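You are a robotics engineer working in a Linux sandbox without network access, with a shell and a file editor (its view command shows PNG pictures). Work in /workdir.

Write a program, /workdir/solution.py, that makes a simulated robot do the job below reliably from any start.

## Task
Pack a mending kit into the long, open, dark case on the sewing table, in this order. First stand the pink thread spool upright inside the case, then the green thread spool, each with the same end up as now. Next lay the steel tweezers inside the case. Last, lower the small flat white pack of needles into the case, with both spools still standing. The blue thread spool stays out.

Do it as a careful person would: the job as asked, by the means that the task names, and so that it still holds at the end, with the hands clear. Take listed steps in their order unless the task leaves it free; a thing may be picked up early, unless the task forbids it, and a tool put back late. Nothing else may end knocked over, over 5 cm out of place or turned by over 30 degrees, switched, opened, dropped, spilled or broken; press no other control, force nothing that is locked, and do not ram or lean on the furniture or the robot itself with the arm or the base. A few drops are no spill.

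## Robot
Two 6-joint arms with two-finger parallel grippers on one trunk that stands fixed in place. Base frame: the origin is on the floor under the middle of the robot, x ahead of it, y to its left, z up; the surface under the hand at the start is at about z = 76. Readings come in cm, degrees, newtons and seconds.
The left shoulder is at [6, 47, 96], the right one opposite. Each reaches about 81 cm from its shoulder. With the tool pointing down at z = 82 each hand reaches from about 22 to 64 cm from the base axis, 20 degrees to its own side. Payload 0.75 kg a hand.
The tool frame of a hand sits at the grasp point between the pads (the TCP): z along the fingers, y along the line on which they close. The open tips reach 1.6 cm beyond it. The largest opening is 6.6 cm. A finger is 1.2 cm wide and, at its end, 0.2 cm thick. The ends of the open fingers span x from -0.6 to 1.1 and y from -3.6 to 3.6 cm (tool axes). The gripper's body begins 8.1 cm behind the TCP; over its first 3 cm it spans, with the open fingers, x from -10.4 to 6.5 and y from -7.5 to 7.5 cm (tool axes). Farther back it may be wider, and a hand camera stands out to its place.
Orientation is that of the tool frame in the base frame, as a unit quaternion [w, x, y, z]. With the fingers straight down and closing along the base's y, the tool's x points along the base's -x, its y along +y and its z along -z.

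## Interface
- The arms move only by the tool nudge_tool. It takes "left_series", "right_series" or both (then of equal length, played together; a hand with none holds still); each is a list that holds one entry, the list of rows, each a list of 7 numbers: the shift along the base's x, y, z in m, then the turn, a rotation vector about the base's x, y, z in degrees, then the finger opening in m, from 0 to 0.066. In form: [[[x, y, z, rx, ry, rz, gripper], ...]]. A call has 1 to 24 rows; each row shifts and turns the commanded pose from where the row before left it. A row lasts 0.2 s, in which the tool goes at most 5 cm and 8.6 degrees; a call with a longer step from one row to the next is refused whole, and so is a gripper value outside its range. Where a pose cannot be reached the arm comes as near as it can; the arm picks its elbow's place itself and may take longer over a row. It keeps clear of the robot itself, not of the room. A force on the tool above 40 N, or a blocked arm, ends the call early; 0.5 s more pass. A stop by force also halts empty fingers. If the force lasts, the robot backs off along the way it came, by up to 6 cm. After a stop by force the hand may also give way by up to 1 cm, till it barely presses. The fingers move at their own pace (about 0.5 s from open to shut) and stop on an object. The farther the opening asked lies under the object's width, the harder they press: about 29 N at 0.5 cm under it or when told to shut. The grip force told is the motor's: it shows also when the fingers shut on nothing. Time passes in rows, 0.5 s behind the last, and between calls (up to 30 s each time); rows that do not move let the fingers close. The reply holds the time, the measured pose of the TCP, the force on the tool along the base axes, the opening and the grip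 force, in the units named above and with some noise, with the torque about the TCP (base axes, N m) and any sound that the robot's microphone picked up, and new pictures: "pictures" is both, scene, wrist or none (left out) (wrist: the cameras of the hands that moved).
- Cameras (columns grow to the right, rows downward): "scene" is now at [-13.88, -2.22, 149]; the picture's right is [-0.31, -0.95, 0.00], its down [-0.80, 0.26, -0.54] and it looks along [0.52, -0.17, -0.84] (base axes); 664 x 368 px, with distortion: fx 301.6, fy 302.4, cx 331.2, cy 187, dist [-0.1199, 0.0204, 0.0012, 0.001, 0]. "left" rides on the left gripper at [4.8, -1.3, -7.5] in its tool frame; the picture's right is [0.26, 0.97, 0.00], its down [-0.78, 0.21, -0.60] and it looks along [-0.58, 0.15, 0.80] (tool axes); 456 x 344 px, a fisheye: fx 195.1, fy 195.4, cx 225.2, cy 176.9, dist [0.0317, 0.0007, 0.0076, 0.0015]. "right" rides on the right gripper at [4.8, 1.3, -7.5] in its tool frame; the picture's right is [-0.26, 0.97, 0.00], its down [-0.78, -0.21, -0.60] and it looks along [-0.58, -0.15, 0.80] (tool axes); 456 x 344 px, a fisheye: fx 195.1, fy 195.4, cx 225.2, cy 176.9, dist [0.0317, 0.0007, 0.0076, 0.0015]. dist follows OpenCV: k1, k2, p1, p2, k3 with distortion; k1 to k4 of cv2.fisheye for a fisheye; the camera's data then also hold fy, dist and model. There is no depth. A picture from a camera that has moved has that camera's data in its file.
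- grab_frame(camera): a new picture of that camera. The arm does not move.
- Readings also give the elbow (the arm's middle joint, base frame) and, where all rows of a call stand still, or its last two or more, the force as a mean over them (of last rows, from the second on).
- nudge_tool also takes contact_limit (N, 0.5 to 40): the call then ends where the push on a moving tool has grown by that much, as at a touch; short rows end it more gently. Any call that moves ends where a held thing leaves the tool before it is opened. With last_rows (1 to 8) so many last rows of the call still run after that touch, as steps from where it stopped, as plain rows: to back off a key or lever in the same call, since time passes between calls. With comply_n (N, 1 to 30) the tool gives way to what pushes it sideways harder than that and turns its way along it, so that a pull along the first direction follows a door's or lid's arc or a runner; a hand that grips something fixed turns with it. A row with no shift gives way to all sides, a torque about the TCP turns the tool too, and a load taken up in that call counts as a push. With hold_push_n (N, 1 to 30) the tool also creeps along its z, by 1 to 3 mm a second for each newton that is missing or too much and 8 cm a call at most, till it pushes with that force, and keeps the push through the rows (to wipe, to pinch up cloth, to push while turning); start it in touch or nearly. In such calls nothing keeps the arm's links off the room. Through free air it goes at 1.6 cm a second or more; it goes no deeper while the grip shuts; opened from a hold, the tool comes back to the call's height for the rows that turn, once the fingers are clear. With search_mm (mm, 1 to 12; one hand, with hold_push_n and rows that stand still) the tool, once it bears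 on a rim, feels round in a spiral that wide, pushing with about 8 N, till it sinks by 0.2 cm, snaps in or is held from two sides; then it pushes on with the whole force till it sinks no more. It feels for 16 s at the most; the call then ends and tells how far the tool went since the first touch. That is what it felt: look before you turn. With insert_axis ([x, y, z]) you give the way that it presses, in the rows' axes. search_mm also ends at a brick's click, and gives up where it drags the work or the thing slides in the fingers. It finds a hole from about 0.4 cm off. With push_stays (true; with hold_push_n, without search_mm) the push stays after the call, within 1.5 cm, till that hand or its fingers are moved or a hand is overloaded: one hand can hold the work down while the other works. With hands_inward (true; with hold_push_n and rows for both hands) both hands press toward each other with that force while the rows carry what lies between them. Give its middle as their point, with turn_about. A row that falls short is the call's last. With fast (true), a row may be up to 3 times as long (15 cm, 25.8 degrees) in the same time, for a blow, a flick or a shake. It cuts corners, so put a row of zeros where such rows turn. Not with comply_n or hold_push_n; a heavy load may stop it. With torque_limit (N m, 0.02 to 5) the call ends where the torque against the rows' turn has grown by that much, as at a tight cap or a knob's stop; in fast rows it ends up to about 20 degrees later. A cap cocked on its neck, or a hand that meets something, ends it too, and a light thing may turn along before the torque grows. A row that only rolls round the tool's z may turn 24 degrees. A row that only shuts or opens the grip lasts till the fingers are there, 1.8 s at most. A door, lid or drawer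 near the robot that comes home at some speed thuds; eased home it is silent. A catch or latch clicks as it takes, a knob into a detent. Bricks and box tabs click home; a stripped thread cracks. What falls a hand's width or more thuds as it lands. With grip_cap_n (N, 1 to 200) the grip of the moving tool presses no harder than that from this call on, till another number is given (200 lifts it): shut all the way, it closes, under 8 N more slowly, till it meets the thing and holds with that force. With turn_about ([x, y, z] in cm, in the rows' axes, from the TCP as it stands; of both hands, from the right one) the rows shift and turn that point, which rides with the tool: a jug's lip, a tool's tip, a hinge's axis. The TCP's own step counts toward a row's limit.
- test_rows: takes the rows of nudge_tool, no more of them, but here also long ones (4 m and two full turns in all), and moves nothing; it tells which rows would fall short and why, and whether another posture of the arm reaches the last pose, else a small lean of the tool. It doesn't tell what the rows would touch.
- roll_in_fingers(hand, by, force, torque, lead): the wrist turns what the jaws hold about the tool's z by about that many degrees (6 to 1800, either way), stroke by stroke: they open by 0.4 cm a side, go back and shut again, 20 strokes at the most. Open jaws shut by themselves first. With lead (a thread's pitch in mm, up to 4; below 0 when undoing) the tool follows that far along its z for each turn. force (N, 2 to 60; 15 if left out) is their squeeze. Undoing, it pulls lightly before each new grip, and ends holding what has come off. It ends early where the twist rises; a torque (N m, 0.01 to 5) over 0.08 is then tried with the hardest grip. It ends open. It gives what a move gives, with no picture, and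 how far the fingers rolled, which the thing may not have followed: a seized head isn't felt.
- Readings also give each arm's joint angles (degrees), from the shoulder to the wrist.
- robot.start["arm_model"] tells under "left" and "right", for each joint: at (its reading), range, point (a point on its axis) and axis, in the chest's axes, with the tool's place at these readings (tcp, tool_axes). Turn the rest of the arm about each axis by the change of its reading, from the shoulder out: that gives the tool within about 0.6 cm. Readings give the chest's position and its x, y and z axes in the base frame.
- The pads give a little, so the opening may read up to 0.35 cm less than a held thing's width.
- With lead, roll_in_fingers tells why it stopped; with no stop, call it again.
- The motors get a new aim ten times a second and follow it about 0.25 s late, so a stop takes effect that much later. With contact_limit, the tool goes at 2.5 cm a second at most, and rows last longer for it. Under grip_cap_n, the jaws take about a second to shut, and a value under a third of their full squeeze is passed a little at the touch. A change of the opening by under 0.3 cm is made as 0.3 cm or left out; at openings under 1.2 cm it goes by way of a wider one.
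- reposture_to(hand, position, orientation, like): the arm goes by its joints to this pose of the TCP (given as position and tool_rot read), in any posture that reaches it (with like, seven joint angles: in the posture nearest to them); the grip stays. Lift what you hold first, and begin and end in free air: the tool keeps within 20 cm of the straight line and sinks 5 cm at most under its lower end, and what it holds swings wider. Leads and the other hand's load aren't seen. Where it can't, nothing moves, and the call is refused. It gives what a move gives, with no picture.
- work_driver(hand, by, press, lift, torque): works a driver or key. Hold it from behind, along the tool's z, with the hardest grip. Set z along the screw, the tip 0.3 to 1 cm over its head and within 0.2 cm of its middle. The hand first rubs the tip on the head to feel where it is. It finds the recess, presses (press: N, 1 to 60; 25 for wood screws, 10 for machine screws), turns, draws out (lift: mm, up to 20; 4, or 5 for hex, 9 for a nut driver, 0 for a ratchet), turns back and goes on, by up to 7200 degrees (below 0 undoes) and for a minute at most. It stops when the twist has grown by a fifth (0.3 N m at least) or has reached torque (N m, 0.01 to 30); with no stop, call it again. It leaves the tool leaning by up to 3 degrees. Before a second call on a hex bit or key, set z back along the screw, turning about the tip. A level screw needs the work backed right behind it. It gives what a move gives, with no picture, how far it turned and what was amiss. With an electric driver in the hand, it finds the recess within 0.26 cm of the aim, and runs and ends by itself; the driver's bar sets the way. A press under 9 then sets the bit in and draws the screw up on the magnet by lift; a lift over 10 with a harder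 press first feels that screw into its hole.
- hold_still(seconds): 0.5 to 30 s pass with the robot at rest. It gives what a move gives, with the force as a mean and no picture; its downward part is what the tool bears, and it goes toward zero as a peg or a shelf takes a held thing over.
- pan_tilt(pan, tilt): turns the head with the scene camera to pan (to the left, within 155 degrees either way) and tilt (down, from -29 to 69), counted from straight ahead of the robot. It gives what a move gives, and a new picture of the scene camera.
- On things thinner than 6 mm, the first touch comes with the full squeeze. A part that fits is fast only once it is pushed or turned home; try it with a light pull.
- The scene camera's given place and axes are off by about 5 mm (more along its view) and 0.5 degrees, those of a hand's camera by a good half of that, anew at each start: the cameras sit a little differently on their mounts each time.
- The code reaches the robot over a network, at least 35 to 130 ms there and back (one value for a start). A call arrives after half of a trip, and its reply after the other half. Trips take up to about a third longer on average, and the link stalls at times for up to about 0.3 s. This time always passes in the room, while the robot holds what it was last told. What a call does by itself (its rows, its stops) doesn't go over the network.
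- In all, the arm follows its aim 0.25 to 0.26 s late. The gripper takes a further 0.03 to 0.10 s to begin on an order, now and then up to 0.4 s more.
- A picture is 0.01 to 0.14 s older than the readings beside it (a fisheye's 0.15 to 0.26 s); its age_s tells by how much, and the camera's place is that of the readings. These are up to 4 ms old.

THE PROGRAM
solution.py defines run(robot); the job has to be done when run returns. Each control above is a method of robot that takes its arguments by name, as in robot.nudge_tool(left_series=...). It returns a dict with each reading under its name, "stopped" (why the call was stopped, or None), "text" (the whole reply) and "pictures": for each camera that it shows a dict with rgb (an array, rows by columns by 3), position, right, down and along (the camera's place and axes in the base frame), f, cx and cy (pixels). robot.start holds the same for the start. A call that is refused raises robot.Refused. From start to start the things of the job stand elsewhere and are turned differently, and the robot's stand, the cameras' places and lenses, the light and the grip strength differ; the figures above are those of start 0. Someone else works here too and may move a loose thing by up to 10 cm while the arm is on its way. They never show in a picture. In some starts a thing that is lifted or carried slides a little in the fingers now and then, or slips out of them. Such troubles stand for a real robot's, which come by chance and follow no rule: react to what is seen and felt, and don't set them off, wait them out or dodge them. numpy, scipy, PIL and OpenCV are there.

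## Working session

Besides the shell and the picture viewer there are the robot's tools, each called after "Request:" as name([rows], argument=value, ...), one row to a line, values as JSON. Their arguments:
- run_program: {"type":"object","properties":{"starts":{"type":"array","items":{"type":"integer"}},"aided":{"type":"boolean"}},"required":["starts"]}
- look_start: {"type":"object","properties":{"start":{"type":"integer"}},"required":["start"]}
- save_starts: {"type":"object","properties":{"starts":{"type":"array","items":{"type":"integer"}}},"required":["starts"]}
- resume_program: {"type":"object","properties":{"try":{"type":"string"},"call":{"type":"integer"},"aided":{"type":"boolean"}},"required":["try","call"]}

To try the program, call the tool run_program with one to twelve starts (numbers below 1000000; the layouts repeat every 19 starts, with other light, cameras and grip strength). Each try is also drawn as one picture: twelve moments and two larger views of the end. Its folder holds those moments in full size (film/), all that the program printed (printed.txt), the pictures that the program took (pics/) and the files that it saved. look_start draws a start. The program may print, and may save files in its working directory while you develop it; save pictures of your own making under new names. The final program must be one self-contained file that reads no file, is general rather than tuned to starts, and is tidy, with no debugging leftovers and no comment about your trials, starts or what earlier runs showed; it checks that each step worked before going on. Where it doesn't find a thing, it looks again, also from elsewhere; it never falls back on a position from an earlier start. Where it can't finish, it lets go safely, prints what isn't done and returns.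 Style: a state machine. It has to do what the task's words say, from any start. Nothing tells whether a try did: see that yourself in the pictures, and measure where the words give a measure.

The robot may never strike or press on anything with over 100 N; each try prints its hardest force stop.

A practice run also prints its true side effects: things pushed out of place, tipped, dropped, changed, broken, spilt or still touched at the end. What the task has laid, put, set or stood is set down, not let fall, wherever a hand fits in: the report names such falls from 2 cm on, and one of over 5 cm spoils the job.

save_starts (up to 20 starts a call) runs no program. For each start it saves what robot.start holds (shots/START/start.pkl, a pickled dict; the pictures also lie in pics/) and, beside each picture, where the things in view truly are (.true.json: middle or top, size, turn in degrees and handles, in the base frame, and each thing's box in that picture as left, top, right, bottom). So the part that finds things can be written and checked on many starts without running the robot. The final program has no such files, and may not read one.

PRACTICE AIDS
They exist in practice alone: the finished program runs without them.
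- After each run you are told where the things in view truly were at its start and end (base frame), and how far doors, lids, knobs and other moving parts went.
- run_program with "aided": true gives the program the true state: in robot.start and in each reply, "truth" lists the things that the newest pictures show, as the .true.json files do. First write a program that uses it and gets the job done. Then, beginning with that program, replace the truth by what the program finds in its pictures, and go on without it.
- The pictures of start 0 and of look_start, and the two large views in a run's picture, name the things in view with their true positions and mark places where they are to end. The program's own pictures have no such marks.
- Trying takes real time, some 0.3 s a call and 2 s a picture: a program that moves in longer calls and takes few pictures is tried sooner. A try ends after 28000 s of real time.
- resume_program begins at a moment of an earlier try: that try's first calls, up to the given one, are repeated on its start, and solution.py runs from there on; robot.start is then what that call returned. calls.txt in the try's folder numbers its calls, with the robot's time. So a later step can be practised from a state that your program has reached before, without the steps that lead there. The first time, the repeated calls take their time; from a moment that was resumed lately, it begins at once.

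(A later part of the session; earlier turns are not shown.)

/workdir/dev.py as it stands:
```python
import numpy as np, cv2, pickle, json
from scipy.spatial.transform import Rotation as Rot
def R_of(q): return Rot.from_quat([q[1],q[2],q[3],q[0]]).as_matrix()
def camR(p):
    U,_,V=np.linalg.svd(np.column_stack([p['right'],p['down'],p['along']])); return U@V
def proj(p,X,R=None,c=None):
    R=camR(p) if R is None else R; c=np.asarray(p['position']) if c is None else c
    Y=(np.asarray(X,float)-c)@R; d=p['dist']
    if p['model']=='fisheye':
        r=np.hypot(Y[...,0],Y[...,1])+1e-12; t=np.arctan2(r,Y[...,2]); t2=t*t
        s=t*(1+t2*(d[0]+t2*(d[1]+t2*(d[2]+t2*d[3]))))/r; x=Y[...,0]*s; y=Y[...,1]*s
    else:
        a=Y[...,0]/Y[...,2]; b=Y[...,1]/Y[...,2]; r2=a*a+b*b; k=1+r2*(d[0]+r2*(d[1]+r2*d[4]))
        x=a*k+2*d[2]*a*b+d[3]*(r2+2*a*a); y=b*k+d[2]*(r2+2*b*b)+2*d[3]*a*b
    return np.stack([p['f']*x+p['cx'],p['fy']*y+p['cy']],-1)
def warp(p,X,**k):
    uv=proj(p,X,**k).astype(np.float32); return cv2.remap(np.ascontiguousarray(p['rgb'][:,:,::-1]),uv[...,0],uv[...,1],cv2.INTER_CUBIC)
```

View /workdir/v/a.png

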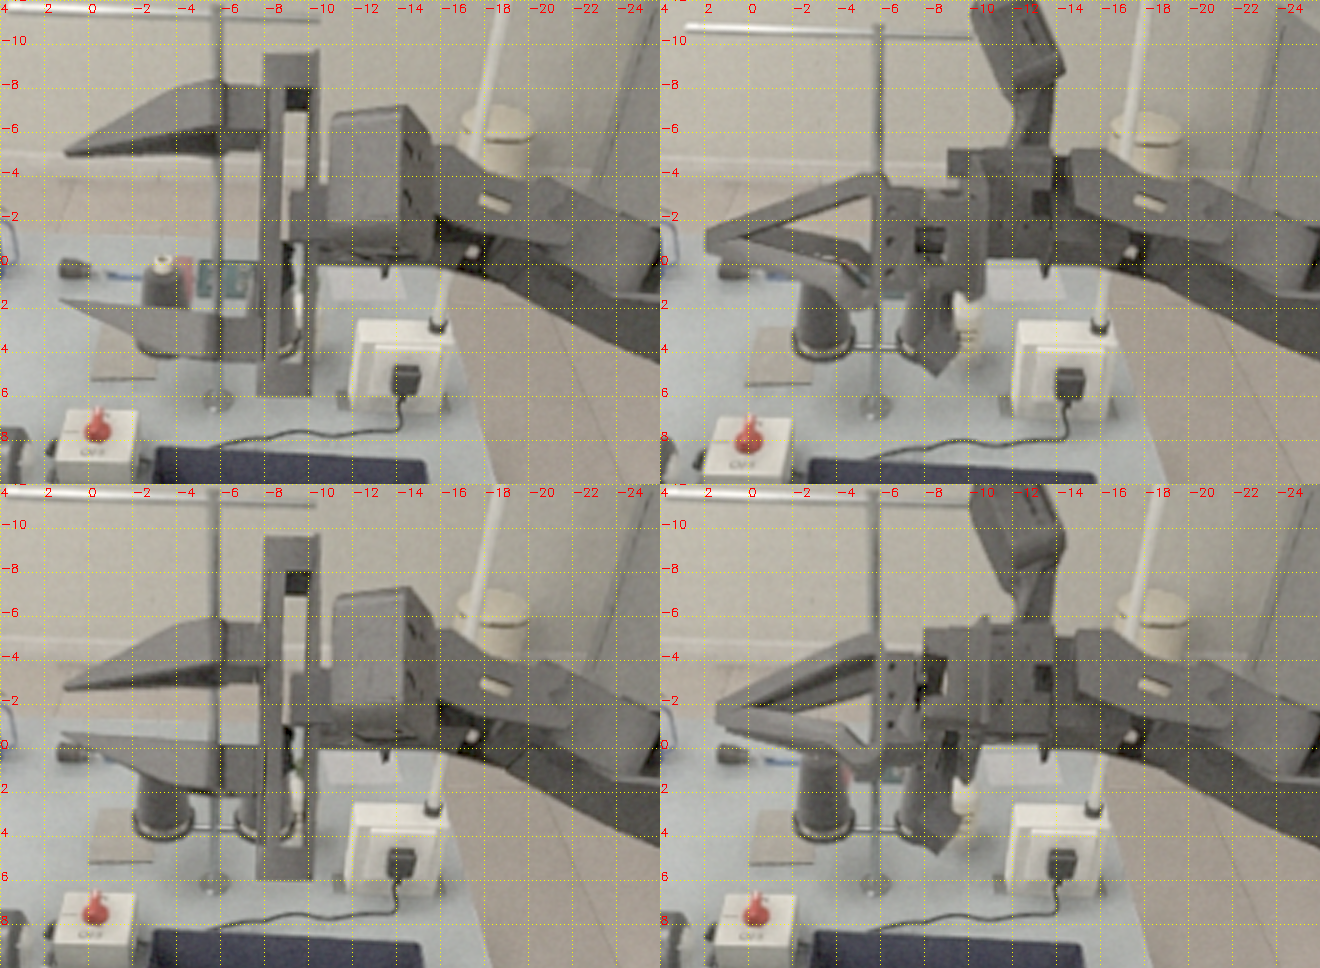

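```bash
cd /workdir
cat > solution.py <<'E'
import numpy as np, pickle
from scipy.spatial.transform import Rotation as Rot
def R_of(q): return Rot.from_quat([q[1],q[2],q[3],q[0]]).as_matrix()
DOWN=np.diag([-1.,1,-1])
def run(robot):
    log=[]
    s=robot.start
    cmd={h:[np.array(s[h+'_position']),R_of(s[h+'_tool_rot'])] for h in('left','right')}
    def go(h,p,R,tag,pic=None,n=None,extra=0,**k):
        p0,R0=cmd[h]; d=np.array(p)-p0; w=Rot.from_matrix(R@R0.T).as_rotvec(degrees=True)
        n=n or int(max(1,np.ceil(np.linalg.norm(d)/3),np.ceil(np.linalg.norm(w)/8)))
        rows=[[*(d/n/100),*(w/n),0.066]]*n+[[0,0,0,0,0,0,0.066]]*extra
        if pic:k['pictures']=pic
        r=robot.nudge_tool(**{h+'_series':[rows]},**k); cmd[h]=[np.array(p,float),R]
        e=Rot.from_matrix(R_of(r[h+'_tool_rot'])@R.T).as_rotvec(degrees=True)
        print(tag,h,np.round(p,2),'err',np.round(np.array(r[h+'_position'])-p,2),np.round(e,1),'F',r[h+'_contact_force'],r['stopped'],r['clock'])
        log.append((tag,h,np.array(p),R,r)); return r
    def rz(a): return Rot.from_euler('z',a,degrees=True).as_matrix()
    def rr(v): return Rot.from_rotvec(v,degrees=True).as_matrix()
    log.append(('start',None,None,None,s))
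    go('left',[20,35,115],DOWN,'park')
    h='right'; p=np.array([32.,-8,92]); go(h,p,DOWN,'dyn')
    for i in range(2): go(h,p,DOWN,'wait',extra=4)
    for ax in range(3):
        for sg in (1,-1):
            for i in range(5):
                p[ax]+=sg*0.3; go(h,p,DOWN,'step')
    for P,R in [((30,-10,100),DOWN),((25,-20,95),DOWN),((38,-20,95),DOWN),((38,0,95),DOWN),((28,0,90),DOWN),((28,-8,86),DOWN),((30,-10,95),rz(45)@DOWN),((30,-10,95),rz(90)@DOWN),((30,-10,95),DOWN),((30,-10,95),rz(-60)@DOWN),((30,-10,95),rr([0,25,0])@DOWN),((45,-5,100),rr([0,20,0])@DOWN)]:
        go(h,P,R,'cal','wrist',extra=2)
    go('right',[20,-35,115],DOWN,'park')
    h='left'; go(h,[28,8,110],DOWN,'via')
    for P,R in [((30,5,100),DOWN),((25,-5,95),DOWN),((38,-5,95),DOWN),((38,5,95),DOWN),((28,0,90),DOWN),((28,3,86),DOWN),((30,0,95),rz(45)@DOWN),((30,0,95),DOWN),((30,0,95),rz(-45)@DOWN),((30,0,95),rz(-90)@DOWN),((30,0,95),rr([0,25,0])@DOWN),((45,-2,100),rr([0,20,0])@DOWN)]:
        go(h,P,R,'cal','wrist',extra=2)
    pickle.dump(log,open('log.pkl','wb'))
E
```

```text
(no output)
```

Request:
run_program(starts=[4], aided=true)

```text
start 4: the program ran to its end; ended at 87 s after 60 calls; force stops 0; side effects: none; picture: runs/003_start4/film.png
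truly, at the start (base frame, cm): thread spool middle [25.9, 12.1, 78.1], turned -170.0 degrees; thread spool middle [36.0, -18.6, 78.1], turned 159.0 degrees; tweezers middle [29.1, 7.5, 76.4], turned -11.0 degrees; black case of eyelet boxes middle [49.1, -5.7, 80.3], turned -93.0 degrees; sealed pack of machine needles middle [28.8, -14.0, 76.4], turned 8.0 degrees; handwheel middle [43.0, 22.3, 93.5], turned to 0.0 degrees (shut 0.0, open 360.0); lamp key middle [45.6, 29.8, 102.5], slid to -0.0 (shut 0.0, open 0.3); tack key middle [45.6, 33.6, 102.5], slid to -0.0 (shut 0.0, open 0.3); reverse lever middle [35.1, 34.7, 89.2], turned to -0.0 degrees (shut 0.0, open 22.0); seam key middle [45.6, 37.5, 102.5], slid to -0.0 (shut 0.0, open 0.3); thread spool middle [50.5, -28.0, 78.1], turned -90.0 degrees; main switch middle [59.5, 17.0, 82.6], turned to 180.0 degrees (shut 0.0, open 180.0); winder latch middle [43.3, 43.8, 100.3], turned to 0.0 degrees (shut 0.0, open 48.0); stitch length dial middle [35.9, 43.8, 89.2], turned to 90.0 degrees (shut 0.0, open 180.0); table drawer middle [38.6, -11.0, 66.3], slid to 0.0 (shut 0.0, open 25.0); winder spindle middle [45.0, 47.5, 99.6], turned to 0.0 degrees (shut 0.0, open 360.0)
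truly, at the end (base frame, cm): thread spool middle [25.9, 12.1, 78.1], turned -170.0 degrees; thread spool middle [36.0, -18.6, 78.1], turned 159.0 degrees; tweezers middle [29.1, 7.5, 76.4], turned -11.0 degrees; black case of eyelet boxes middle [49.1, -5.7, 80.3], turned -93.0 degrees; sealed pack of machine needles middle [28.8, -14.0, 76.4], turned 8.0 degrees; handwheel middle [43.0, 22.3, 93.5], turned to 0.0 degrees (shut 0.0, open 360.0); table drawer middle [38.6, -11.0, 66.3], slid to 0.0 (shut 0.0, open 25.0); lamp key middle [45.6, 29.8, 102.5], slid to -0.0 (shut 0.0, open 0.3); reverse lever middle [35.1, 34.7, 89.2], turned to -0.0 degrees (shut 0.0, open 22.0); main switch middle [59.5, 17.0, 82.6], turned to 180.0 degrees (shut 0.0, open 180.0); tack key middle [45.6, 33.6, 102.5], slid to -0.0 (shut 0.0, open 0.3); thread spool middle [50.5, -28.0, 78.1], turned -90.0 degrees; switch box cord middle [64.2, -6.3, 76.7]; thread cone middle [71.5, -3.5, 92.9], turned -90.0 degrees; seam key middle [45.6, 37.5, 102.5], slid to -0.0 (shut 0.0, open 0.3); thread cone middle [71.5, 9.5, 92.9], turned -90.0 degrees
truly, parts that move: handwheel turns from 0 (shut) to 360 (open) degrees: 0 at the start, 0 to 0 on the way, 0 at the end; lamp key slides from 0 (shut) to 3 (open) mm: -0 at the start, -0 to -0 on the way, -0 at the end; tack key slides from 0 (shut) to 3 (open) mm: -0 at the start, -0 to -0 on the way, -0 at the end; reverse lever turns from 0 (shut) to 22 (open) degrees: -0 at the start, -0 to -0 on the way, -0 at the end; seam key slides from 0 (shut) to 3 (open) mm: -0 at the start, -0 to -0 on the way, -0 at the end; main switch turns from 0 (shut) to 180 (open) degrees: 180 at the start, 180 to 180 on the way, 180 at the end; winder latch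 turns from 0 (shut) to 48 (open) degrees: 0 at the start, 0 to 0 on the way, 0 at the end; stitch length dial turns from 0 (shut) to 180 (open) degrees: 90 at the start, 90 to 90 on the way, 90 at the end
 -8. 92.] err [-0.11 -0.13 -0.53] [-0.6  0.3 -0.2] F [8.2, 13.6, 2.2] None 30.9
cal right [ 30 -10 100] err [ 0.11 -0.19 -1.35] [-1.6  0.9 -0.2] F [-1.0, -1.9, -9.5] None 32.4
cal right [ 25 -20  95] err [ 0.01 -0.01 -0.17] [-0.6  0.3 -0.2] F [8.2, 12.0, 1.0] None 34.4
cal right [ 38 -20  95] err [-0.36 -0.21  0.1 ] [ 0.2  0.  -0.2] F [-13.6, -10.2, -4.2] None 36.4
cal right [38  0 95] err [-0.04 -0.16  0.01] [ 0.   0.1 -0.2] F [-18.9, -28.7, -7.8] None 38.8
cal right [28  0 90] err [-0.03 -0.34 -1.51] [-1.6  0.6 -0.2] F [11.4, 23.2, -0.1] None 40.6
cal right [28 -8 86] err [-0.39 -0.24 -0.9 ] [-1.1  0.5 -0.3] F [9.0, 17.8, -3.1] None 42.1
cal right [ 30 -10  95] err [-0.37 -0.27 -1.32] [-1.2  1.6  0. ] F [-1.8, -1.7, -10.0] None 44.3
cal right [ 30 -10  95] err [-0.24 -0.22 -0.61] [-1.1  2.1  0. ] F [-6.0, -8.1, -7.6] None 46.5
cal right [ 30 -10  95] err [-0.04 -0.07 -0.83] [-0.9  0.7  0.1] F [9.3, 12.6, 0.8] None 49.9
cal right [ 30 -10  95] err [-0.07 -0.25 -0.78] [-1.7  0.1  0.3] F [-1.3, -2.1, -5.3] None 52.5
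cal right [ 30 -10  95] err [-0.25 -0.18  0.2 ] [-0.1 -0.2 -0.4] F [-14.5, -14.8, -4.6] None 55.3
cal right [ 45  -5 100] err [-5.97 -1.97 -1.88] [ 0.1  1.7 -0. ] F [-15.0, -13.5, -5.2] None 56.8
park right [ 20 -35 115] err [-5.61 -1.69 -1.31] [0.8 1.6 0. ] F [5.2, 4.0, 7.7] None 60.3
via left [ 28   8 110] err [-0.07  0.18  0.47] [-0.5 -0.3  0.1] F [-9.5, 15.6, -10.7] None 62.9
cal left [ 30   5 100] err [-0.26  0.07  0.75] [-0.6 -0.5  0.1] F [1.1, -2.4, 6.7] None 64.7
cal left [25 -5 95] err [0.01 0.18 0.21] [-0.2 -0.3  0.1] F [-8.7, 23.9, -5.0] None 66.6
cal left [38 -5 95] err [-6.94 -0.07  0.63] [-1.1 -0.9  0.1] F [-1.4, 1.9, 3.5] None 67.9
cal left [38  5 95] err [-7.14  0.47 -1.7 ] [2.2 0.9 0.1] F [0.7, -2.7, -6.0] None 69.9
cal left [28  0 90] err [-6.88  0.31  0.52] [-0.3 -0.5  0.1] F [0.9, 0.5, 4.8] None 72.0
cal left [28  3 86] err [-7.2   0.53 -1.16] [1.6 0.1 0.1] F [5.7, -17.7, -4.0] None 73.4
cal left [30  0 95] err [-7.16  0.18  0.15] [ 0.6 -0.8 -0.3] F [-6.7, 17.4, -4.6] None 75.6
cal left [30  0 95] err [-7.05  0.17 -0.2 ] [ 0.1 -0.3 -0.1] F [-1.4, 3.1, -0.9] None 77.8
cal left [30  0 95] err [-7.05  0.26 -0.21] [-0.   0.5  0.1] F [1.4, -2.9, 1.2] None 80.0
cal left [30  0 95] err [-7.08  0.29  0.19] [-0.   1.3  0.4] F [-6.3, 14.5, -3.3] None 82.1
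cal left [30  0 95] err [-7.02  0.14 -0.27] [ 0.2 -0.4  0.1] F [2.2, -5.1, 2.3] None 85.7
cal left [ 45  -2 100] err [-15.11   1.26  -2.99] [0.4 2.8 0.2] F [-3.2, 4.2, 1.4] None 87.1
```

```bash
cd /workdir; head -36 runs/003_start4/printed.txt | cut -c1-130; python3 -c "
import pickle
log=pickle.load(open('runs/003_start4/log.pkl','rb'))
for tag,h,p,R,r in log[1:]:
    extra=[l for l in r['text'].split('\n') if l.split(':')[0] not in ('clock','chest position','chest axes','head pan, tilt') and not l.startswith(('left_','right_','left joints','right joints'))]
    if any('short' in e for e in extra): print(tag,h,p,r[h+'_joint angles'],extra,[k for k in r if 'short' in k])
"
```

```text
park left [ 20  35 115] err [ 0.34 -0.45  0.47] [-0.3  0.   0.2] F [6.3, -6.8, 6.9] None 2.6
dyn right [32. -8. 92.] err [ 0.07 -0.15  0.76] [ 0.7 -0.6 -0.2] F [2.0, 2.4, 5.8] None 4.2
wait right [32. -8. 92.] err [ 0.05 -0.14  0.63] [ 0.7 -0.6 -0.2] F [1.2, 1.7, 4.4] None 5.8
wait right [32. -8. 92.] err [ 0.03 -0.15  0.59] [ 0.6 -0.5 -0.2] F [1.6, 0.2, 5.0] None 7.3
step right [32.3 -8.  92. ] err [-0.29 -0.14  0.4 ] [ 0.5 -0.5 -0.2] F [-6.2, -8.4, 0.9] None 8.1
step right [32.6 -8.  92. ] err [-0.35 -0.28  0.16] [ 0.2 -0.3 -0.2] F [-11.3, -16.1, -2.8] None 8.9
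step right [32.9 -8.  92. ] err [-0.3  -0.24  0.19] [ 0.3 -0.3 -0.2] F [-11.5, -16.0, -3.5] None 9.7
step right [33.2 -8.  92. ] err [-0.4  -0.2   0.12] [ 0.3 -0.3 -0.2] F [-12.5, -16.4, -3.4] None 10.4
step right [33.5 -8.  92. ] err [-0.38 -0.18  0.12] [ 0.3 -0.3 -0.2] F [-11.6, -15.3, -3.0] None 11.2
step right [33.2 -8.  92. ] err [-0.04 -0.2   0.13] [ 0.3 -0.3 -0.2] F [-2.3, -4.2, 1.8] None 12.0
step right [32.9 -8.  92. ] err [ 0.06 -0.06  0.12] [ 0.3 -0.3 -0.2] F [5.9, 8.9, 4.7] None 12.8
step right [32.6 -8.  92. ] err [ 0.06 -0.18 -0.25] [-0.1 -0.1 -0.2] F [7.7, 10.7, 3.7] None 13.6
step right [32.3 -8.  92. ] err [ 0.07 -0.17 -0.43] [-0.3  0.1 -0.2] F [9.0, 11.8, 2.1] None 14.4
step right [32. -8. 92.] err [ 0.05 -0.14 -0.66] [-0.5  0.2 -0.2] F [7.6, 9.7, -0.3] None 15.2
step right [32.  -7.7 92. ] err [-0.13 -0.5  -0.64] [-0.8  0.3 -0.2] F [-6.5, -9.7, -6.0] None 16.0
step right [32.  -7.4 92. ] err [-0.09 -0.47 -0.27] [-0.5  0.1 -0.2] F [-8.9, -14.6, -4.6] None 16.8
step right [32.  -7.1 92. ] err [-0.1  -0.41  0.11] [ 0.  -0.1 -0.2] F [-10.0, -16.8, -3.6] None 17.6
step right [32.  -6.8 92. ] err [-0.03 -0.44  0.15] [ 0.  -0.1 -0.2] F [-11.4, -16.5, -3.5] None 18.4
step right [32.  -6.5 92. ] err [-0.11 -0.44  0.17] [ 0.  -0.1 -0.2] F [-10.7, -16.4, -3.1] None 19.1
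step right [32.  -6.8 92. ] err [-0.1  -0.12  0.18] [ 0.1 -0.2 -0.2] F [-0.8, -1.6, 1.8] None 19.9
step right [32.  -7.1 92. ] err [-0.17  0.03 -0.1 ] [-0.1  0.  -0.2] F [6.4, 10.3, 4.6] None 20.7
step right [32.  -7.4 92. ] err [-0.12 -0.03 -0.45] [-0.6  0.3 -0.2] F [8.6, 14.5, 3.0] None 21.5
step right [32.  -7.7 92. ] err [-0.16 -0.06 -0.89] [-1.   0.5 -0.2] F [9.9, 16.9, 1.5] None 22.3
step right [32. -8. 92.] err [-0.23 -0.07 -1.1 ] [-1.3  0.7 -0.2] F [11.1, 18.0, 0.2] None 23.0
step right [32.  -8.  92.3] err [-0.23 -0.17 -1.29] [-1.3  0.7 -0.2] F [6.1, 9.9, -5.3] None 23.8
step right [32.  -8.  92.6] err [-0.31 -0.29 -1.52] [-1.6  0.9 -0.2] F [-0.8, 0.3, -7.9] None 24.6
step right [32.  -8.  92.9] err [-0.28 -0.36 -1.61] [-1.7  1.  -0.2] F [-2.2, -2.4, -9.4] None 25.4
step right [32.  -8.  93.2] err [-0.3  -0.36 -1.62] [-1.8  1.1 -0.2] F [-2.4, -2.4, -10.2] None 26.2
step right [32.  -8.  93.5] err [-0.3  -0.36 -1.59] [-1.7  1.  -0.2] F [-2.3, -2.7, -9.1] None 26.9
step right [32.  -8.  93.2] err [-0.26 -0.32 -1.25] [-1.6  1.  -0.2] F [2.4, 5.9, -4.6] None 27.7
step right [32.  -8.  92.9] err [-0.17 -0.16 -0.92] [-1.3  0.7 -0.2] F [8.2, 13.4, 0.0] None 28.5
step right [32.  -8.  92.6] err [-0.11 -0.1  -0.79] [-0.9  0.5 -0.2] F [9.1, 16.3, 0.4] None 29.3
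step right [32.  -8.  92.3] err [-0.07 -0.09 -0.58] [-0.7  0.3 -0.2] F [8.3, 14.3, 2.3] None 30.1
step right [32. -8. 92.] err [-0.11 -0.13 -0.53] [-0.6  0.3 -0.2] F [8.2, 13.6, 2.2] None 30.9
cal right [ 30 -10 100] err [ 0.11 -0.19 -1.35] [-1.6  0.9 -0.2] F [-1.0, -1.9, -9.5] None 32.4
cal right [ 25 -20  95] err [ 0.01 -0.01 -0.17] [-0.6  0.3 -0.2] F [8.2, 12.0, 1.0] None 34.4
cal right [ 45  -5 100] [44.7, 55.6, 0.0, 17.8, 17.9, 121.1, 52.0] ['right hand out of reach, approached as far as the arm can: row 4 (row 4: the arm is stretched; short by 0.9 cm and 0.0 degrees)'] []
cal left [38 -5 95] [64.4, 58.8, 0.0, 13.5, -0.3, 106.4, 64.4] ['left hand out of reach, approached as far as the arm can: row 3 (row 3: the arm is stretched; short by 1.7 cm and 0.0 degrees)'] []
cal left [ 45  -2 100] [56.5, 58.1, 0.0, 15.2, 21.4, 118.3, 65.0] ['left hand out of reach, approached as far as the arm can: row 3 (row 3: the arm is stretched; short by 0.5 cm and 0.0 degrees)'] []
```

```bash
cd /workdir; cat >> dev.py <<'E'
def rot(ax,deg): return Rot.from_rotvec(np.array(ax,float)*deg,degrees=True).as_matrix()
X_,Y_,Z_=np.eye(3)
SH={'left':np.array([6,47,96.]),'right':np.array([6,-47,96.])}
# canonical joints: yaw(+z), shoulder pitch(+y), elbow pitch (+y), roll(+x), pitch(+y), roll(+x); flange x=tool z
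TOOL=np.array([[0,0,1],[0,1,0],[-1,0,0.]])
def canon(h,j):
    s=-1 if h=='left' else 1
    return np.array([s*j[0],j[1],j[3]-90,s*j[4],j[5],s*j[6]])
def fk(h,q,off=np.array([20,0,-0.3])):
    R=rot(Z_,q[0])@rot(Y_,q[1]); e=SH[h]+R@[5.955,0,30]; R=R@rot(Y_,q[2]); w=e+R@[30,0,0]
    R=R@rot(X_,q[3])@rot(Y_,q[4])@rot(X_,q[5]); return w+R@off,R@TOOL
def ikn(h,p,R,q0):
    from scipy.optimize import least_squares
    def f(q):
        a,B=fk(h,q); return np.r_[a-p,Rot.from_matrix(B@R.T).as_rotvec()*20]
    return least_squares(f,q0).x
def corners(t):
    s=np.array(t['size'])/2; c=np.array([[a,b,d] for a in(-1,1) for b in(-1,1) for d in(-1,1)])*s
    return c@rot(Z_,t['yaw']).T+t['centre']
E
cat > d1.py <<'E'
from dev import *
np.set_printoptions(precision=2,suppress=True,linewidth=160)
log=pickle.load(open('runs/003_start4/log.pkl','rb'))
for tag,h,p,R,r in log[1:46]:
    q=canon(h,r[h+'_joint angles']); a,B=fk(h,q); pm=np.array(r[h+'_position']); Rm=R_of(r[h+'_tool_rot'])
    qc=ikn(h,p,R,q); qm=ikn(h,pm,Rm,q)
    print(tag[:4],'fkerr',a-pm,'qc',qc[:3],'qm-qc',qm-qc,'q-qm',q-qm)
r=log[36][4]; print(r['truth'] if not isinstance(r['truth'],list) else r['truth'][:2]); print(r['pictures'].keys())
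E
python3 d1.py; ls runs/003_start4/pics | tail -4
```

```text
park fkerr [-0.31 -0.01 -0.02] qc [-40.   -29.57  10.16] qm-qc [-0.1   1.13 -1.71 -0.28  0.36 -0.42] q-qm [-0.6  -0.46  0.34 -0.02  0.03 -0.57]
dyn fkerr [-0.31  0.02 -0.05] qc [56.01 25.47 -8.96] qm-qc [-0.14 -1.18  0.41 -0.09 -0.12  0.12] q-qm [ 0.33 -0.29  0.55 -0.01 -0.28  0.27]
wait fkerr [-0.3  -0.01 -0.05] qc [56.01 25.47 -8.96] qm-qc [-0.11 -1.12  0.56 -0.09 -0.33  0.15] q-qm [ 0.3  -0.25  0.5  -0.01 -0.16  0.25]
wait fkerr [-0.28  0.   -0.01] qc [56.01 25.47 -8.96] qm-qc [-0.11 -1.03  0.49 -0.06 -0.2   0.14] q-qm [ 0.3  -0.34  0.57 -0.04 -0.29  0.26]
step fkerr [-0.27 -0.02 -0.06] qc [55.7  25.79 -9.49] qm-qc [ 0.25 -1.19  1.14 -0.13 -0.59  0.51] q-qm [ 0.25 -0.2   0.45  0.03 -0.11  0.18]
step fkerr [-0.29  0.   -0.01] qc [ 55.4   26.12 -10.02] qm-qc [ 0.22 -1.17  1.6  -0.16 -0.81  0.5 ] q-qm [ 0.27 -0.24  0.43  0.06 -0.1   0.2 ]
step fkerr [-0.32 -0.    0.01] qc [ 55.11  26.45 -10.57] qm-qc [ 0.17 -1.14  1.49 -0.09 -0.83  0.42] q-qm [ 0.32 -0.31  0.48 -0.01 -0.09  0.27]
step fkerr [-0.29  0.01 -0.05] qc [ 54.81  26.78 -11.12] qm-qc [ 0.29 -1.15  1.66 -0.09 -0.98  0.55] q-qm [ 0.3  -0.23  0.46 -0.01 -0.16  0.24]
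step fkerr [-0.31 -0.01  0.01] qc [ 54.52  27.12 -11.68] qm-qc [ 0.28 -1.11  1.59 -0.09 -0.96  0.53] q-qm [ 0.3  -0.31  0.5  -0.01 -0.1   0.15]
step fkerr [-0.25 -0.    0.05] qc [ 54.81  26.78 -11.12] qm-qc [-0.07 -0.76  0.99 -0.09 -0.71  0.19] q-qm [ 0.25 -0.32  0.43 -0.01 -0.13  0.2 ]
step fkerr [-0.28 -0.04  0.01] qc [ 55.11  26.45 -10.57] qm-qc [-0.07 -0.42  0.45 -0.09 -0.51  0.19] q-qm [ 0.26 -0.33  0.52 -0.01 -0.11  0.2 ]
step fkerr [-0.33  0.02  0.03] qc [ 55.4   26.12 -10.02] qm-qc [-0.12 -0.06  0.6  -0.17 -0.51  0.16] q-qm [ 0.31 -0.36  0.53  0.07 -0.2   0.24]
step fkerr [-0.33  0.01  0.01] qc [55.7  25.79 -9.49] qm-qc [-0.15  0.29  0.39 -0.1  -0.33  0.11] q-qm [ 0.34 -0.37  0.6   0.   -0.27  0.28]
step fkerr [-0.32 -0.03 -0.01] qc [56.01 25.47 -8.96] qm-qc [-0.12  0.55  0.41 -0.07 -0.46  0.13] q-qm [ 0.31 -0.32  0.55 -0.03 -0.13  0.26]
step fkerr [-0.28 -0.04 -0.03] qc [56.21 25.94 -9.74] qm-qc [-0.14  0.01  1.27 -0.17 -0.42  0.14] q-qm [ 0.23 -0.26  0.47  0.07 -0.08  0.15]
step fkerr [-0.27 -0.    0.  ] qc [ 56.41  26.43 -10.54] qm-qc [-0.16 -0.4   1.2  -0.17 -0.35  0.12] q-qm [ 0.25 -0.33  0.54  0.07 -0.26  0.17]
step fkerr [-0.31  0.02  0.02] qc [ 56.61  26.91 -11.34] qm-qc [-0.13 -0.88  1.23 -0.1  -0.41  0.12] q-qm [ 0.32 -0.34  0.51 -0.   -0.21  0.17]
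step fkerr [-0.31  0.01 -0.03] qc [ 56.81  27.41 -12.15] qm-qc [-0.22 -0.88  1.16 -0.1  -0.34  0.04] q-qm [ 0.31 -0.33  0.6  -0.   -0.31  0.26]
step fkerr [-0.32  0.02 -0.03] qc [ 57.    27.9  -12.98] qm-qc [-0.14 -0.98  1.29 -0.1  -0.37  0.12] q-qm [ 0.34 -0.32  0.59 -0.   -0.31  0.18]
step fkerr [-0.31  0.04  0.01] qc [ 56.81  27.41 -12.15] qm-qc [ 0.07 -0.56  0.56 -0.13 -0.23  0.34] q-qm [ 0.32 -0.25  0.39  0.03 -0.12  0.15]
step fkerr [-0.24  0.03  0.04] qc [ 56.61  26.91 -11.34] qm-qc [ 0.22 -0.01  0.22 -0.06 -0.11  0.46] q-qm [ 0.28 -0.3   0.42 -0.04 -0.21  0.23]
step fkerr [-0.33  0.02 -0.01] qc [ 56.41  26.43 -10.54] qm-qc [ 0.11  0.53  0.03 -0.03  0.11  0.35] q-qm [ 0.38 -0.35  0.61 -0.07 -0.32  0.24]
step fkerr [-0.32 -0.   -0.02] qc [56.21 25.94 -9.74] qm-qc [ 0.2   1.    0.14 -0.19 -0.03  0.48] q-qm [ 0.29 -0.34  0.6   0.09 -0.27  0.11]
step fkerr [-0.27 -0.01  0.01] qc [56.01 25.47 -8.96] qm-qc [ 0.24  1.25  0.16 -0.13  0.02  0.51] q-qm [ 0.26 -0.32  0.5   0.03 -0.21  0.19]
step fkerr [-0.3   0.04  0.02] qc [56.01 25.3  -9.28] qm-qc [ 0.17  1.19  0.64 -0.13 -0.4   0.44] q-qm [ 0.32 -0.29  0.44  0.03 -0.18  0.15]
step fkerr [-0.32  0.02  0.03] qc [56.01 25.14 -9.61] qm-qc [ 0.17  1.32  0.9  -0.13 -0.37  0.44] q-qm [ 0.32 -0.35  0.51  0.03 -0.2   0.16]
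step fkerr [-0.33  0.03 -0.07] qc [56.01 24.98 -9.95] qm-qc [ 0.08  1.38  0.98 -0.1  -0.36  0.34] q-qm [ 0.31 -0.25  0.56  0.1  -0.31  0.26]
step fkerr [-0.3   0.04  0.  ] qc [ 56.01  24.82 -10.29] qm-qc [ 0.09  1.45  0.89 -0.07 -0.18  0.33] q-qm [ 0.31 -0.37  0.6   0.07 -0.39  0.16]
step fkerr [-0.31  0.03 -0.01] qc [ 56.01  24.67 -10.64] qm-qc [ 0.1   1.3   1.07 -0.1  -0.36  0.36] q-qm [ 0.29 -0.27  0.47  0.1  -0.2   0.14]
step fkerr [-0.35 -0.01 -0.05] qc [ 56.01  24.82 -10.29] qm-qc [ 0.06  1.17  0.6  -0.04  0.13  0.3 ] q-qm [ 0.33 -0.29  0.59  0.04 -0.2   0.2 ]
step fkerr [-0.34 -0.02 -0.09] qc [56.01 24.98 -9.95] qm-qc [ 0.12  1.03  0.17 -0.13  0.24  0.38] q-qm [ 0.28 -0.3   0.68  0.13 -0.3   0.11]
step fkerr [-0.33  0.03  0.01] qc [56.01 25.14 -9.61] qm-qc [ 0.1   0.84  0.2  -0.13 -0.03  0.36] q-qm [ 0.3  -0.38  0.61  0.13 -0.35  0.23]
step fkerr [-0.36  0.02 -0.  ] qc [56.01 25.3  -9.28] qm-qc [ 0.05  0.62  0.15 -0.1  -0.    0.31] q-qm [ 0.34 -0.32  0.53  0.1  -0.18  0.29]
step fkerr [-0.35  0.03 -0.01] qc [56.01 25.47 -8.96] qm-qc [ 0.04  0.43  0.36 -0.04 -0.12  0.28] q-qm [ 0.36 -0.29  0.5   0.04 -0.17  0.32]
cal fkerr [-0.32  0.   -0.01] qc [ 56.7   16.89 -11.2 ] qm-qc [-0.2   1.41  0.51 -0.12 -0.08  0.04] q-qm [ 0.3  -0.3   0.49  0.12 -0.13  0.25]
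cal fkerr [-0.35 -0.01 -0.01] qc [54.44 -1.2  22.95] qm-qc [ 0.01  0.53 -0.28 -0.06  0.41  0.26] q-qm [ 0.45 -0.33  0.42  0.06 -0.06  0.3 ]
cal fkerr [-0.32  0.02  0.05] qc [39.89 14.62  1.89] qm-qc [ 0.01 -0.9   1.1   0.18 -0.36  0.19] q-qm [ 0.3  -0.43  0.51  0.02 -0.03  0.22]
cal fkerr [-0.33  0.03 -0.05] qc [ 55.5   53.24 -64.42] qm-qc [-0.09 -0.92  1.76  0.1  -0.77  0.15] q-qm [ 0.29 -1.02  2.06  0.   -1.01  0.14]
cal fkerr [-0.29  0.04  0.02] qc [ 64.62  36.77 -24.32] qm-qc [-0.07  1.41  0.46 -0.17 -0.18  0.2 ] q-qm [ 0.25 -0.28  0.46  0.17 -0.27  0.18]
cal fkerr [-0.29  0.02 -0.  ] qc [60.24 26.13  2.36] qm-qc [ 0.35  0.88  0.48 -0.18 -0.13  0.79] q-qm [ 0.31 -0.21  0.36  0.08 -0.18  0.08]
cal fkerr [-0.18 -0.22 -0.04] qc [56.95 18.87 -4.47] qm-qc [-0.11  1.11  0.95  0.74 -0.19 -0.34] q-qm [ 0.06 -0.48  0.82 -0.04 -0.31  0.09]
cal fkerr [-0.02 -0.34 -0.01] qc [57.24 18.79 -4.35] qm-qc [-0.41  1.1  -0.44  1.17  1.44 -0.7 ] q-qm [-0.23 -0.49  0.79  0.03 -0.2  -0.25]
cal fkerr [-0.31  0.    0.01] qc [56.7  18.63 -4.1 ] qm-qc [-0.04  1.02  0.09  0.07  0.03 -0.17] q-qm [ 0.33 -0.35  0.51  0.03 -0.2   0.37]
cal fkerr [-0.18  0.31 -0.04] qc [56.68 18.07 -3.24] qm-qc [ 0.3   0.88  0.21 -0.91  0.36  0.28] q-qm [ 0.42  0.35 -0.46  0.01  0.16  0.33]
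cal fkerr [-0.29  0.01  0.09] qc [ 48.51  29.67 -17.91] qm-qc [ 0.1  -0.86  1.   -0.04 -0.36  0.49] q-qm [ 0.29 -0.41  0.5   0.01 -0.16  0.1 ]
[{'name': 'thread spool', 'centre': [25.9, 12.1, 78.1], 'size': [2.8, 2.8, 4.3], 'yaw': -170.0, 'tilt': 0, 'foot_top_z': [76.0, 80.3]}, {'name': 'thread spool', 'centre': [36.0, -18.6, 78.1], 'size': [2.8, 2.8, 4.3], 'yaw': 159.0, 'tilt': 0, 'foot_top_z': [76.0, 80.3]}]
dict_keys(['right'])
072_left.json
072_left.png
074_left.json
074_left.png
```

```bash
cd /workdir; sed -i 's/off=np.array(\[20,0,-0.3\])/off=np.array([20,0,0.])/' dev.py; cat > d2.py <<'E'
from dev import *
np.set_printoptions(precision=2,suppress=True,linewidth=160)
log=pickle.load(open('runs/003_start4/log.pkl','rb'))
ims=[]
E=[(0,1),(0,2),(0,4),(1,3),(1,5),(2,3),(2,6),(3,7),(4,5),(4,6),(5,7),(6,7)]
cal=[l for l in log if l[0]=='cal']
print(any('box' in t for l in cal for t in l[4]['truth']))
for i in (0,3,5,7,9,10,12,16,19,21,22,14):
    tag,h,p,R,r=cal[i]
    pic=r['pictures'][h]; im=pic['rgb'][:,:,::-1].copy()
    for t in r['truth']:
        if 'size' in t and 'centre' in t:
            C=corners(t)
            for a,b in E:
                uv=proj(pic,np.linspace(C[a],C[b],10)); cv2.polylines(im,[np.round(uv).astype(np.int32)],False,(0,255,0))
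    cv2.putText(im,f'{i} {h} {np.round(r[h+"_position"])}',(5,335),0,0.5,(0,255,255),1)
    ims.append(im)
cv2.imwrite('v/a.png',np.vstack([np.hstack(ims[i:i+3]) for i in (0,3,6,9)]))
E
python3 d2.py
```

```text
False
```

View /workdir/v/a.png

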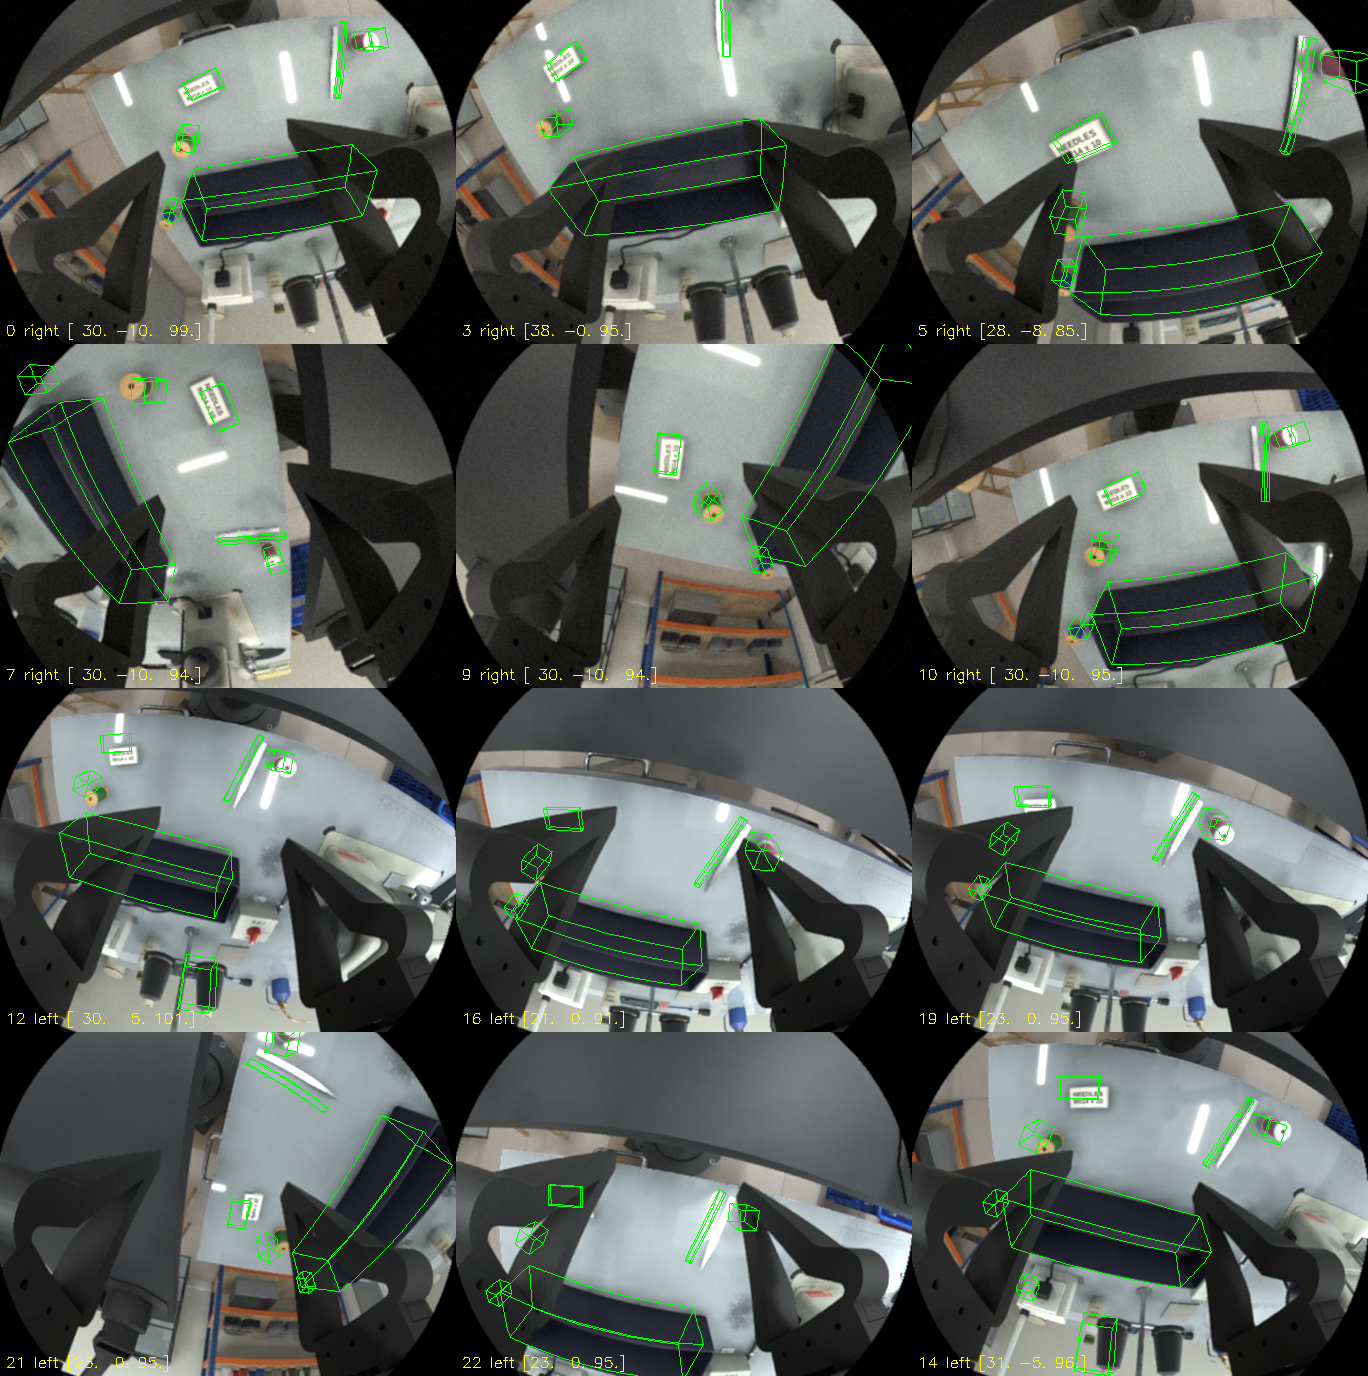

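```bash
cd /workdir; cat > d3.py <<'E'
from dev import *
from scipy.optimize import least_squares
np.set_printoptions(precision=2,suppress=True,linewidth=160)
def fit(pic,T,pr=False):
    R0=camR(pic); c0=pic['position']; H,W=pic['rgb'].shape[:2]
    T=[t for t in T if 'box' in t]
    def f(x):
        R=rot(x[:3],1)@R0; c=c0+x[3:]; o=[]
        for t in T:
            b=np.array(t['box'],float)
            if 'size' in t and 'centre' in t:
                uv=proj(pic,corners(t),R,c); e=np.r_[uv.min(0),uv.max(0)]-b
                ok=(b>1)&(b<np.array([W,H,W,H])-2); o+=list(e*ok)
        return np.r_[o,x[:3]*0.02,x[3:]*0.05]
    s=least_squares(f,np.zeros(6),loss='soft_l1')
    if pr: print(f(s.x))
    return s.x,np.sqrt(np.mean(f(s.x)**2)),len(f(s.x))-6
if __name__=='__main__':
  for s in range(20):
    d=pickle.load(open(f'shots/{s}/start.pkl','rb')); o=f'{s:2d}'
    for c in('scene','left','right'):
        pic=d['pictures'][c]; x,e,n=fit(pic,json.load(open(f'shots/{s}/pics/000_{c}.true.json'))['things'],s==0)
        if c=='scene': o+=f' S {x[:3]} {x[3:]} {e:.1f}'; continue
        tcp=np.array(d[c+'_position']); dt=rot(x[:3],1)@(tcp-pic['position'])+pic['position']+x[3:]-tcp
        o+=f' | {c[0]} {x[:3]} tcp {dt} {e:.1f} {n}'
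    print(o)
E
python3 d3.py
```

```text
[-0.55 -1.84  0.98  1.29 -1.31 -0.56  0.59  0.63 -0.2  -0.29  0.68 -0.83 -0.05  0.09  0.27  4.72 -0.52 -1.2  -0.27  0.67 -0.83 -1.24  1.46  2.28  0.03 -0.04
  0.01 -0.1  -0.13 -0.09]
[ -2.95  -1.06   0.47   4.86   1.41   1.48  -0.81   0.42  -0.2   -0.94   0.99   3.47  28.48   0.    -8.17  -1.29   1.33   0.   -12.35  -7.19  -3.28  -1.54
   3.04   6.92  -0.01  -0.1    0.03  -0.22  -0.06  -0.03]
[ 1.72  2.77 -2.33 -2.47 -1.74 -0.46  2.03  0.52 -0.   -0.75 -0.15 -0.9   3.13  0.   -6.42 40.21  0.36 -0.26 -0.17  0.89 -2.02 -1.52  1.89  0.49 -0.01 -0.01
  0.03 -0.02  0.02  0.01]
 0 S [ 1.27 -1.9   0.71] [-2.02 -2.54 -1.88] 1.2 | l [-0.68 -5.05  1.63] tcp [-3.69 -1.16 -0.23] 6.3 24 | r [-0.38 -0.69  1.67] tcp [-0.22  0.44  0.32] 7.6 24
 1 S [0.32 0.2  0.89] [-0.46 -1.43  0.54] 0.7 | l [ 1.44 -0.29 -1.26] tcp [-0.32 -0.33  0.01] 4.0 20 | r [-3.04  0.85 -2.39] tcp [0.4  2.54 0.76] 5.0 24
 2 S [-0.39 -1.03 -0.67] [-2.74  1.31 -0.11] 0.8 | l [ 12.16  -5.26 -14.69] tcp [1.19 3.45 2.4 ] 0.1 4 | r [0. 0. 0.] tcp [0. 0. 0.] 0.0 0
 3 S [ 0.68 -0.5   0.2 ] [-0.94 -1.34  1.47] 0.9 | l [ 0.81  4.9  -0.24] tcp [3.51 0.35 0.35] 4.9 24 | r [  2.41 -12.28   3.08] tcp [-4.47 -3.42 -3.78] 4.3 24
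 4 S [0.78 0.59 0.43] [-0.01 -1.6   0.45] 0.8 | l [-0.92  2.15 -3.06] tcp [-0.01 -1.1   0.79] 2.5 20 | r [  8.89 -10.16   1.23] tcp [-4.8  -2.58 -2.98] 4.5 24
 5 S [-0.08  0.37 -0.12] [-0.14  0.13  0.91] 0.9 | l [ 0.51 -4.77  5.02] tcp [-1.16 -0.5  -0.66] 3.1 24 | r [-1.44  3.76  1.22] tcp [0.94 1.69 2.54] 2.9 16
 6 S [-0.53  0.98 -0.19] [1.81 1.4  1.81] 1.1 | l [1.42 4.96 5.9 ] tcp [ 0.62 -2.96  1.67] 3.8 20 | r [-3.15  1.56  1.7 ] tcp [ 1.35 -0.8   0.62] 2.1 24
 7 S [ 2.12 -0.85  1.09] [-1.65 -3.05  0.65] 1.7 | l [ 1.99 -3.56  2.18] tcp [-0.61 -0.03 -0.48] 3.2 28 | r [-3.06 -3.69 -1.09] tcp [-2.32  1.67  0.66] 10.0 32
 8 S [-0.05 -0.67  0.94] [-1.12  0.1   0.78] 1.0 | l [ 4.76 -0.01  1.49] tcp [0.28 0.06 0.03] 7.7 20 | r [-2.42  7.5  -2.66] tcp [1.4  0.24 2.35] 4.0 24
 9 S [0.33 0.09 0.07] [-0.14  0.1   0.33] 0.9 | l [ 1.07  2.04 -0.67] tcp [-0.15 -0.68  0.74] 3.9 20 | r [-2.22 -3.02  2.38] tcp [ 0.21 -0.14  0.03] 7.4 20
10 S [2.36 0.33 0.79] [ 0.26 -4.84  1.67] 1.4 | l [ 0.06 -0.22  0.11] tcp [-0.26  0.3  -0.5 ] 4.9 24 | r [0.81 0.43 2.42] tcp [-0.72  0.21  0.29] 1.7 20
11 S [-1.06 -0.13  0.01] [-0.47  1.45 -0.18] 1.2 | l [ 1.32 -7.45  2.24] tcp [-1.84 -0.94 -0.88] 5.4 28 | r [-2.13 -4.29  0.26] tcp [-1.13 -0.49 -0.79] 6.1 28
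12 S [-0.26 -1.27  0.1 ] [-1.16  1.35 -0.95] 0.7 | l [ 0.05 -3.48  5.14] tcp [-2.58 -0.79 -0.64] 2.3 24 | r [-1.64 -2.63  1.34] tcp [-0.92  0.92 -2.12] 3.4 20
13 S [-0.55 -0.31  0.18] [0.09 0.24 1.15] 1.7 | l [ 1.96 -2.49  1.53] tcp [ 0.03  0.48 -1.02] 2.8 28 | r [-1.04 -0.64  4.33] tcp [-1.14  0.4  -0.49] 4.0 28
14 S [0.15 0.14 0.23] [-0.55 -0.7   0.07] 0.9 | l [1.54 2.95 2.73] tcp [ 0.   -0.13  1.36] 9.1 20 | r [ 1.4  -3.6   2.51] tcp [-1.54  0.01 -0.53] 2.3 24
15 S [ 0.53  0.77 -0.01] [-0.14 -0.99  1.83] 0.9 | l [ 1.24 -2.52  0.25] tcp [-0.66 -1.37 -0.35] 3.8 24 | r [-1.9  -4.46 -1.99] tcp [-2.24  0.48 -0.72] 5.9 24
16 S [ 0.24 -0.6   0.53] [-1.97 -0.53  0.57] 1.1 | l [ 1.83  4.32 -2.95] tcp [-0.15 -1.16  2.25] 2.9 20 | r [ 0.42  1.32 -1.11] tcp [-0.86  0.49  0.45] 4.4 28
17 S [1.12 0.85 1.24] [ 0.96 -2.24  1.66] 0.9 | l [0.93 0.38 0.67] tcp [ 0.57 -0.17  0.25] 1.8 20 | r [ 0.32  2.55 -0.37] tcp [ 1.61  0.67 -0.4 ] 2.9 24
18 S [-1.27 -1.2  -0.57] [-2.6   1.84 -0.94] 0.8 | l [-0.79  0.53  1.56] tcp [-0.05 -0.97  0.06] 10.8 20 | r [ 2.04  1.45 -1.92] tcp [-0.82 -0.21 -0.09] 1.9 24
19 S [-0.21  0.09  0.41] [ 0.57 -0.47  0.09] 1.7 | l [-0.49  0.88  1.38] tcp [-1.18 -1.08  0.13] 6.3 24 | r [-0.55 -2.23  1.98] tcp [-0.94  0.49 -0.19] 1.7 24
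```

```bash
cd /workdir; cat > d4.py <<'E'
from dev import *
log=pickle.load(open('runs/003_start4/log.pkl','rb'))
cal=[l for l in log if l[0]=='cal']
def crop(i,x,y,w=150,hh=110,g=1):
    tag,h,p,R,r=cal[i]; im=r['pictures'][h]['rgb'][y:y+hh,x:x+w,::-1]
    im=(255*(im/255.)**g).astype(np.uint8)
    return cv2.resize(im,(450,330),interpolation=cv2.INTER_CUBIC)
ims=[crop(4,130,100,g=.5),crop(4,250,90,g=.5),crop(5,300,20),crop(7,100,10),crop(17,220,80),crop(21,220,0),crop(3,80,90,300,220,g=.5),crop(16,110,90,g=.5),crop(16,240,100,g=.5)]
cv2.imwrite('v/a.png',np.vstack([np.hstack(ims[i:i+3]) for i in (0,3,6)]))
E
python3 d4.py
```

```text
(no output)
```

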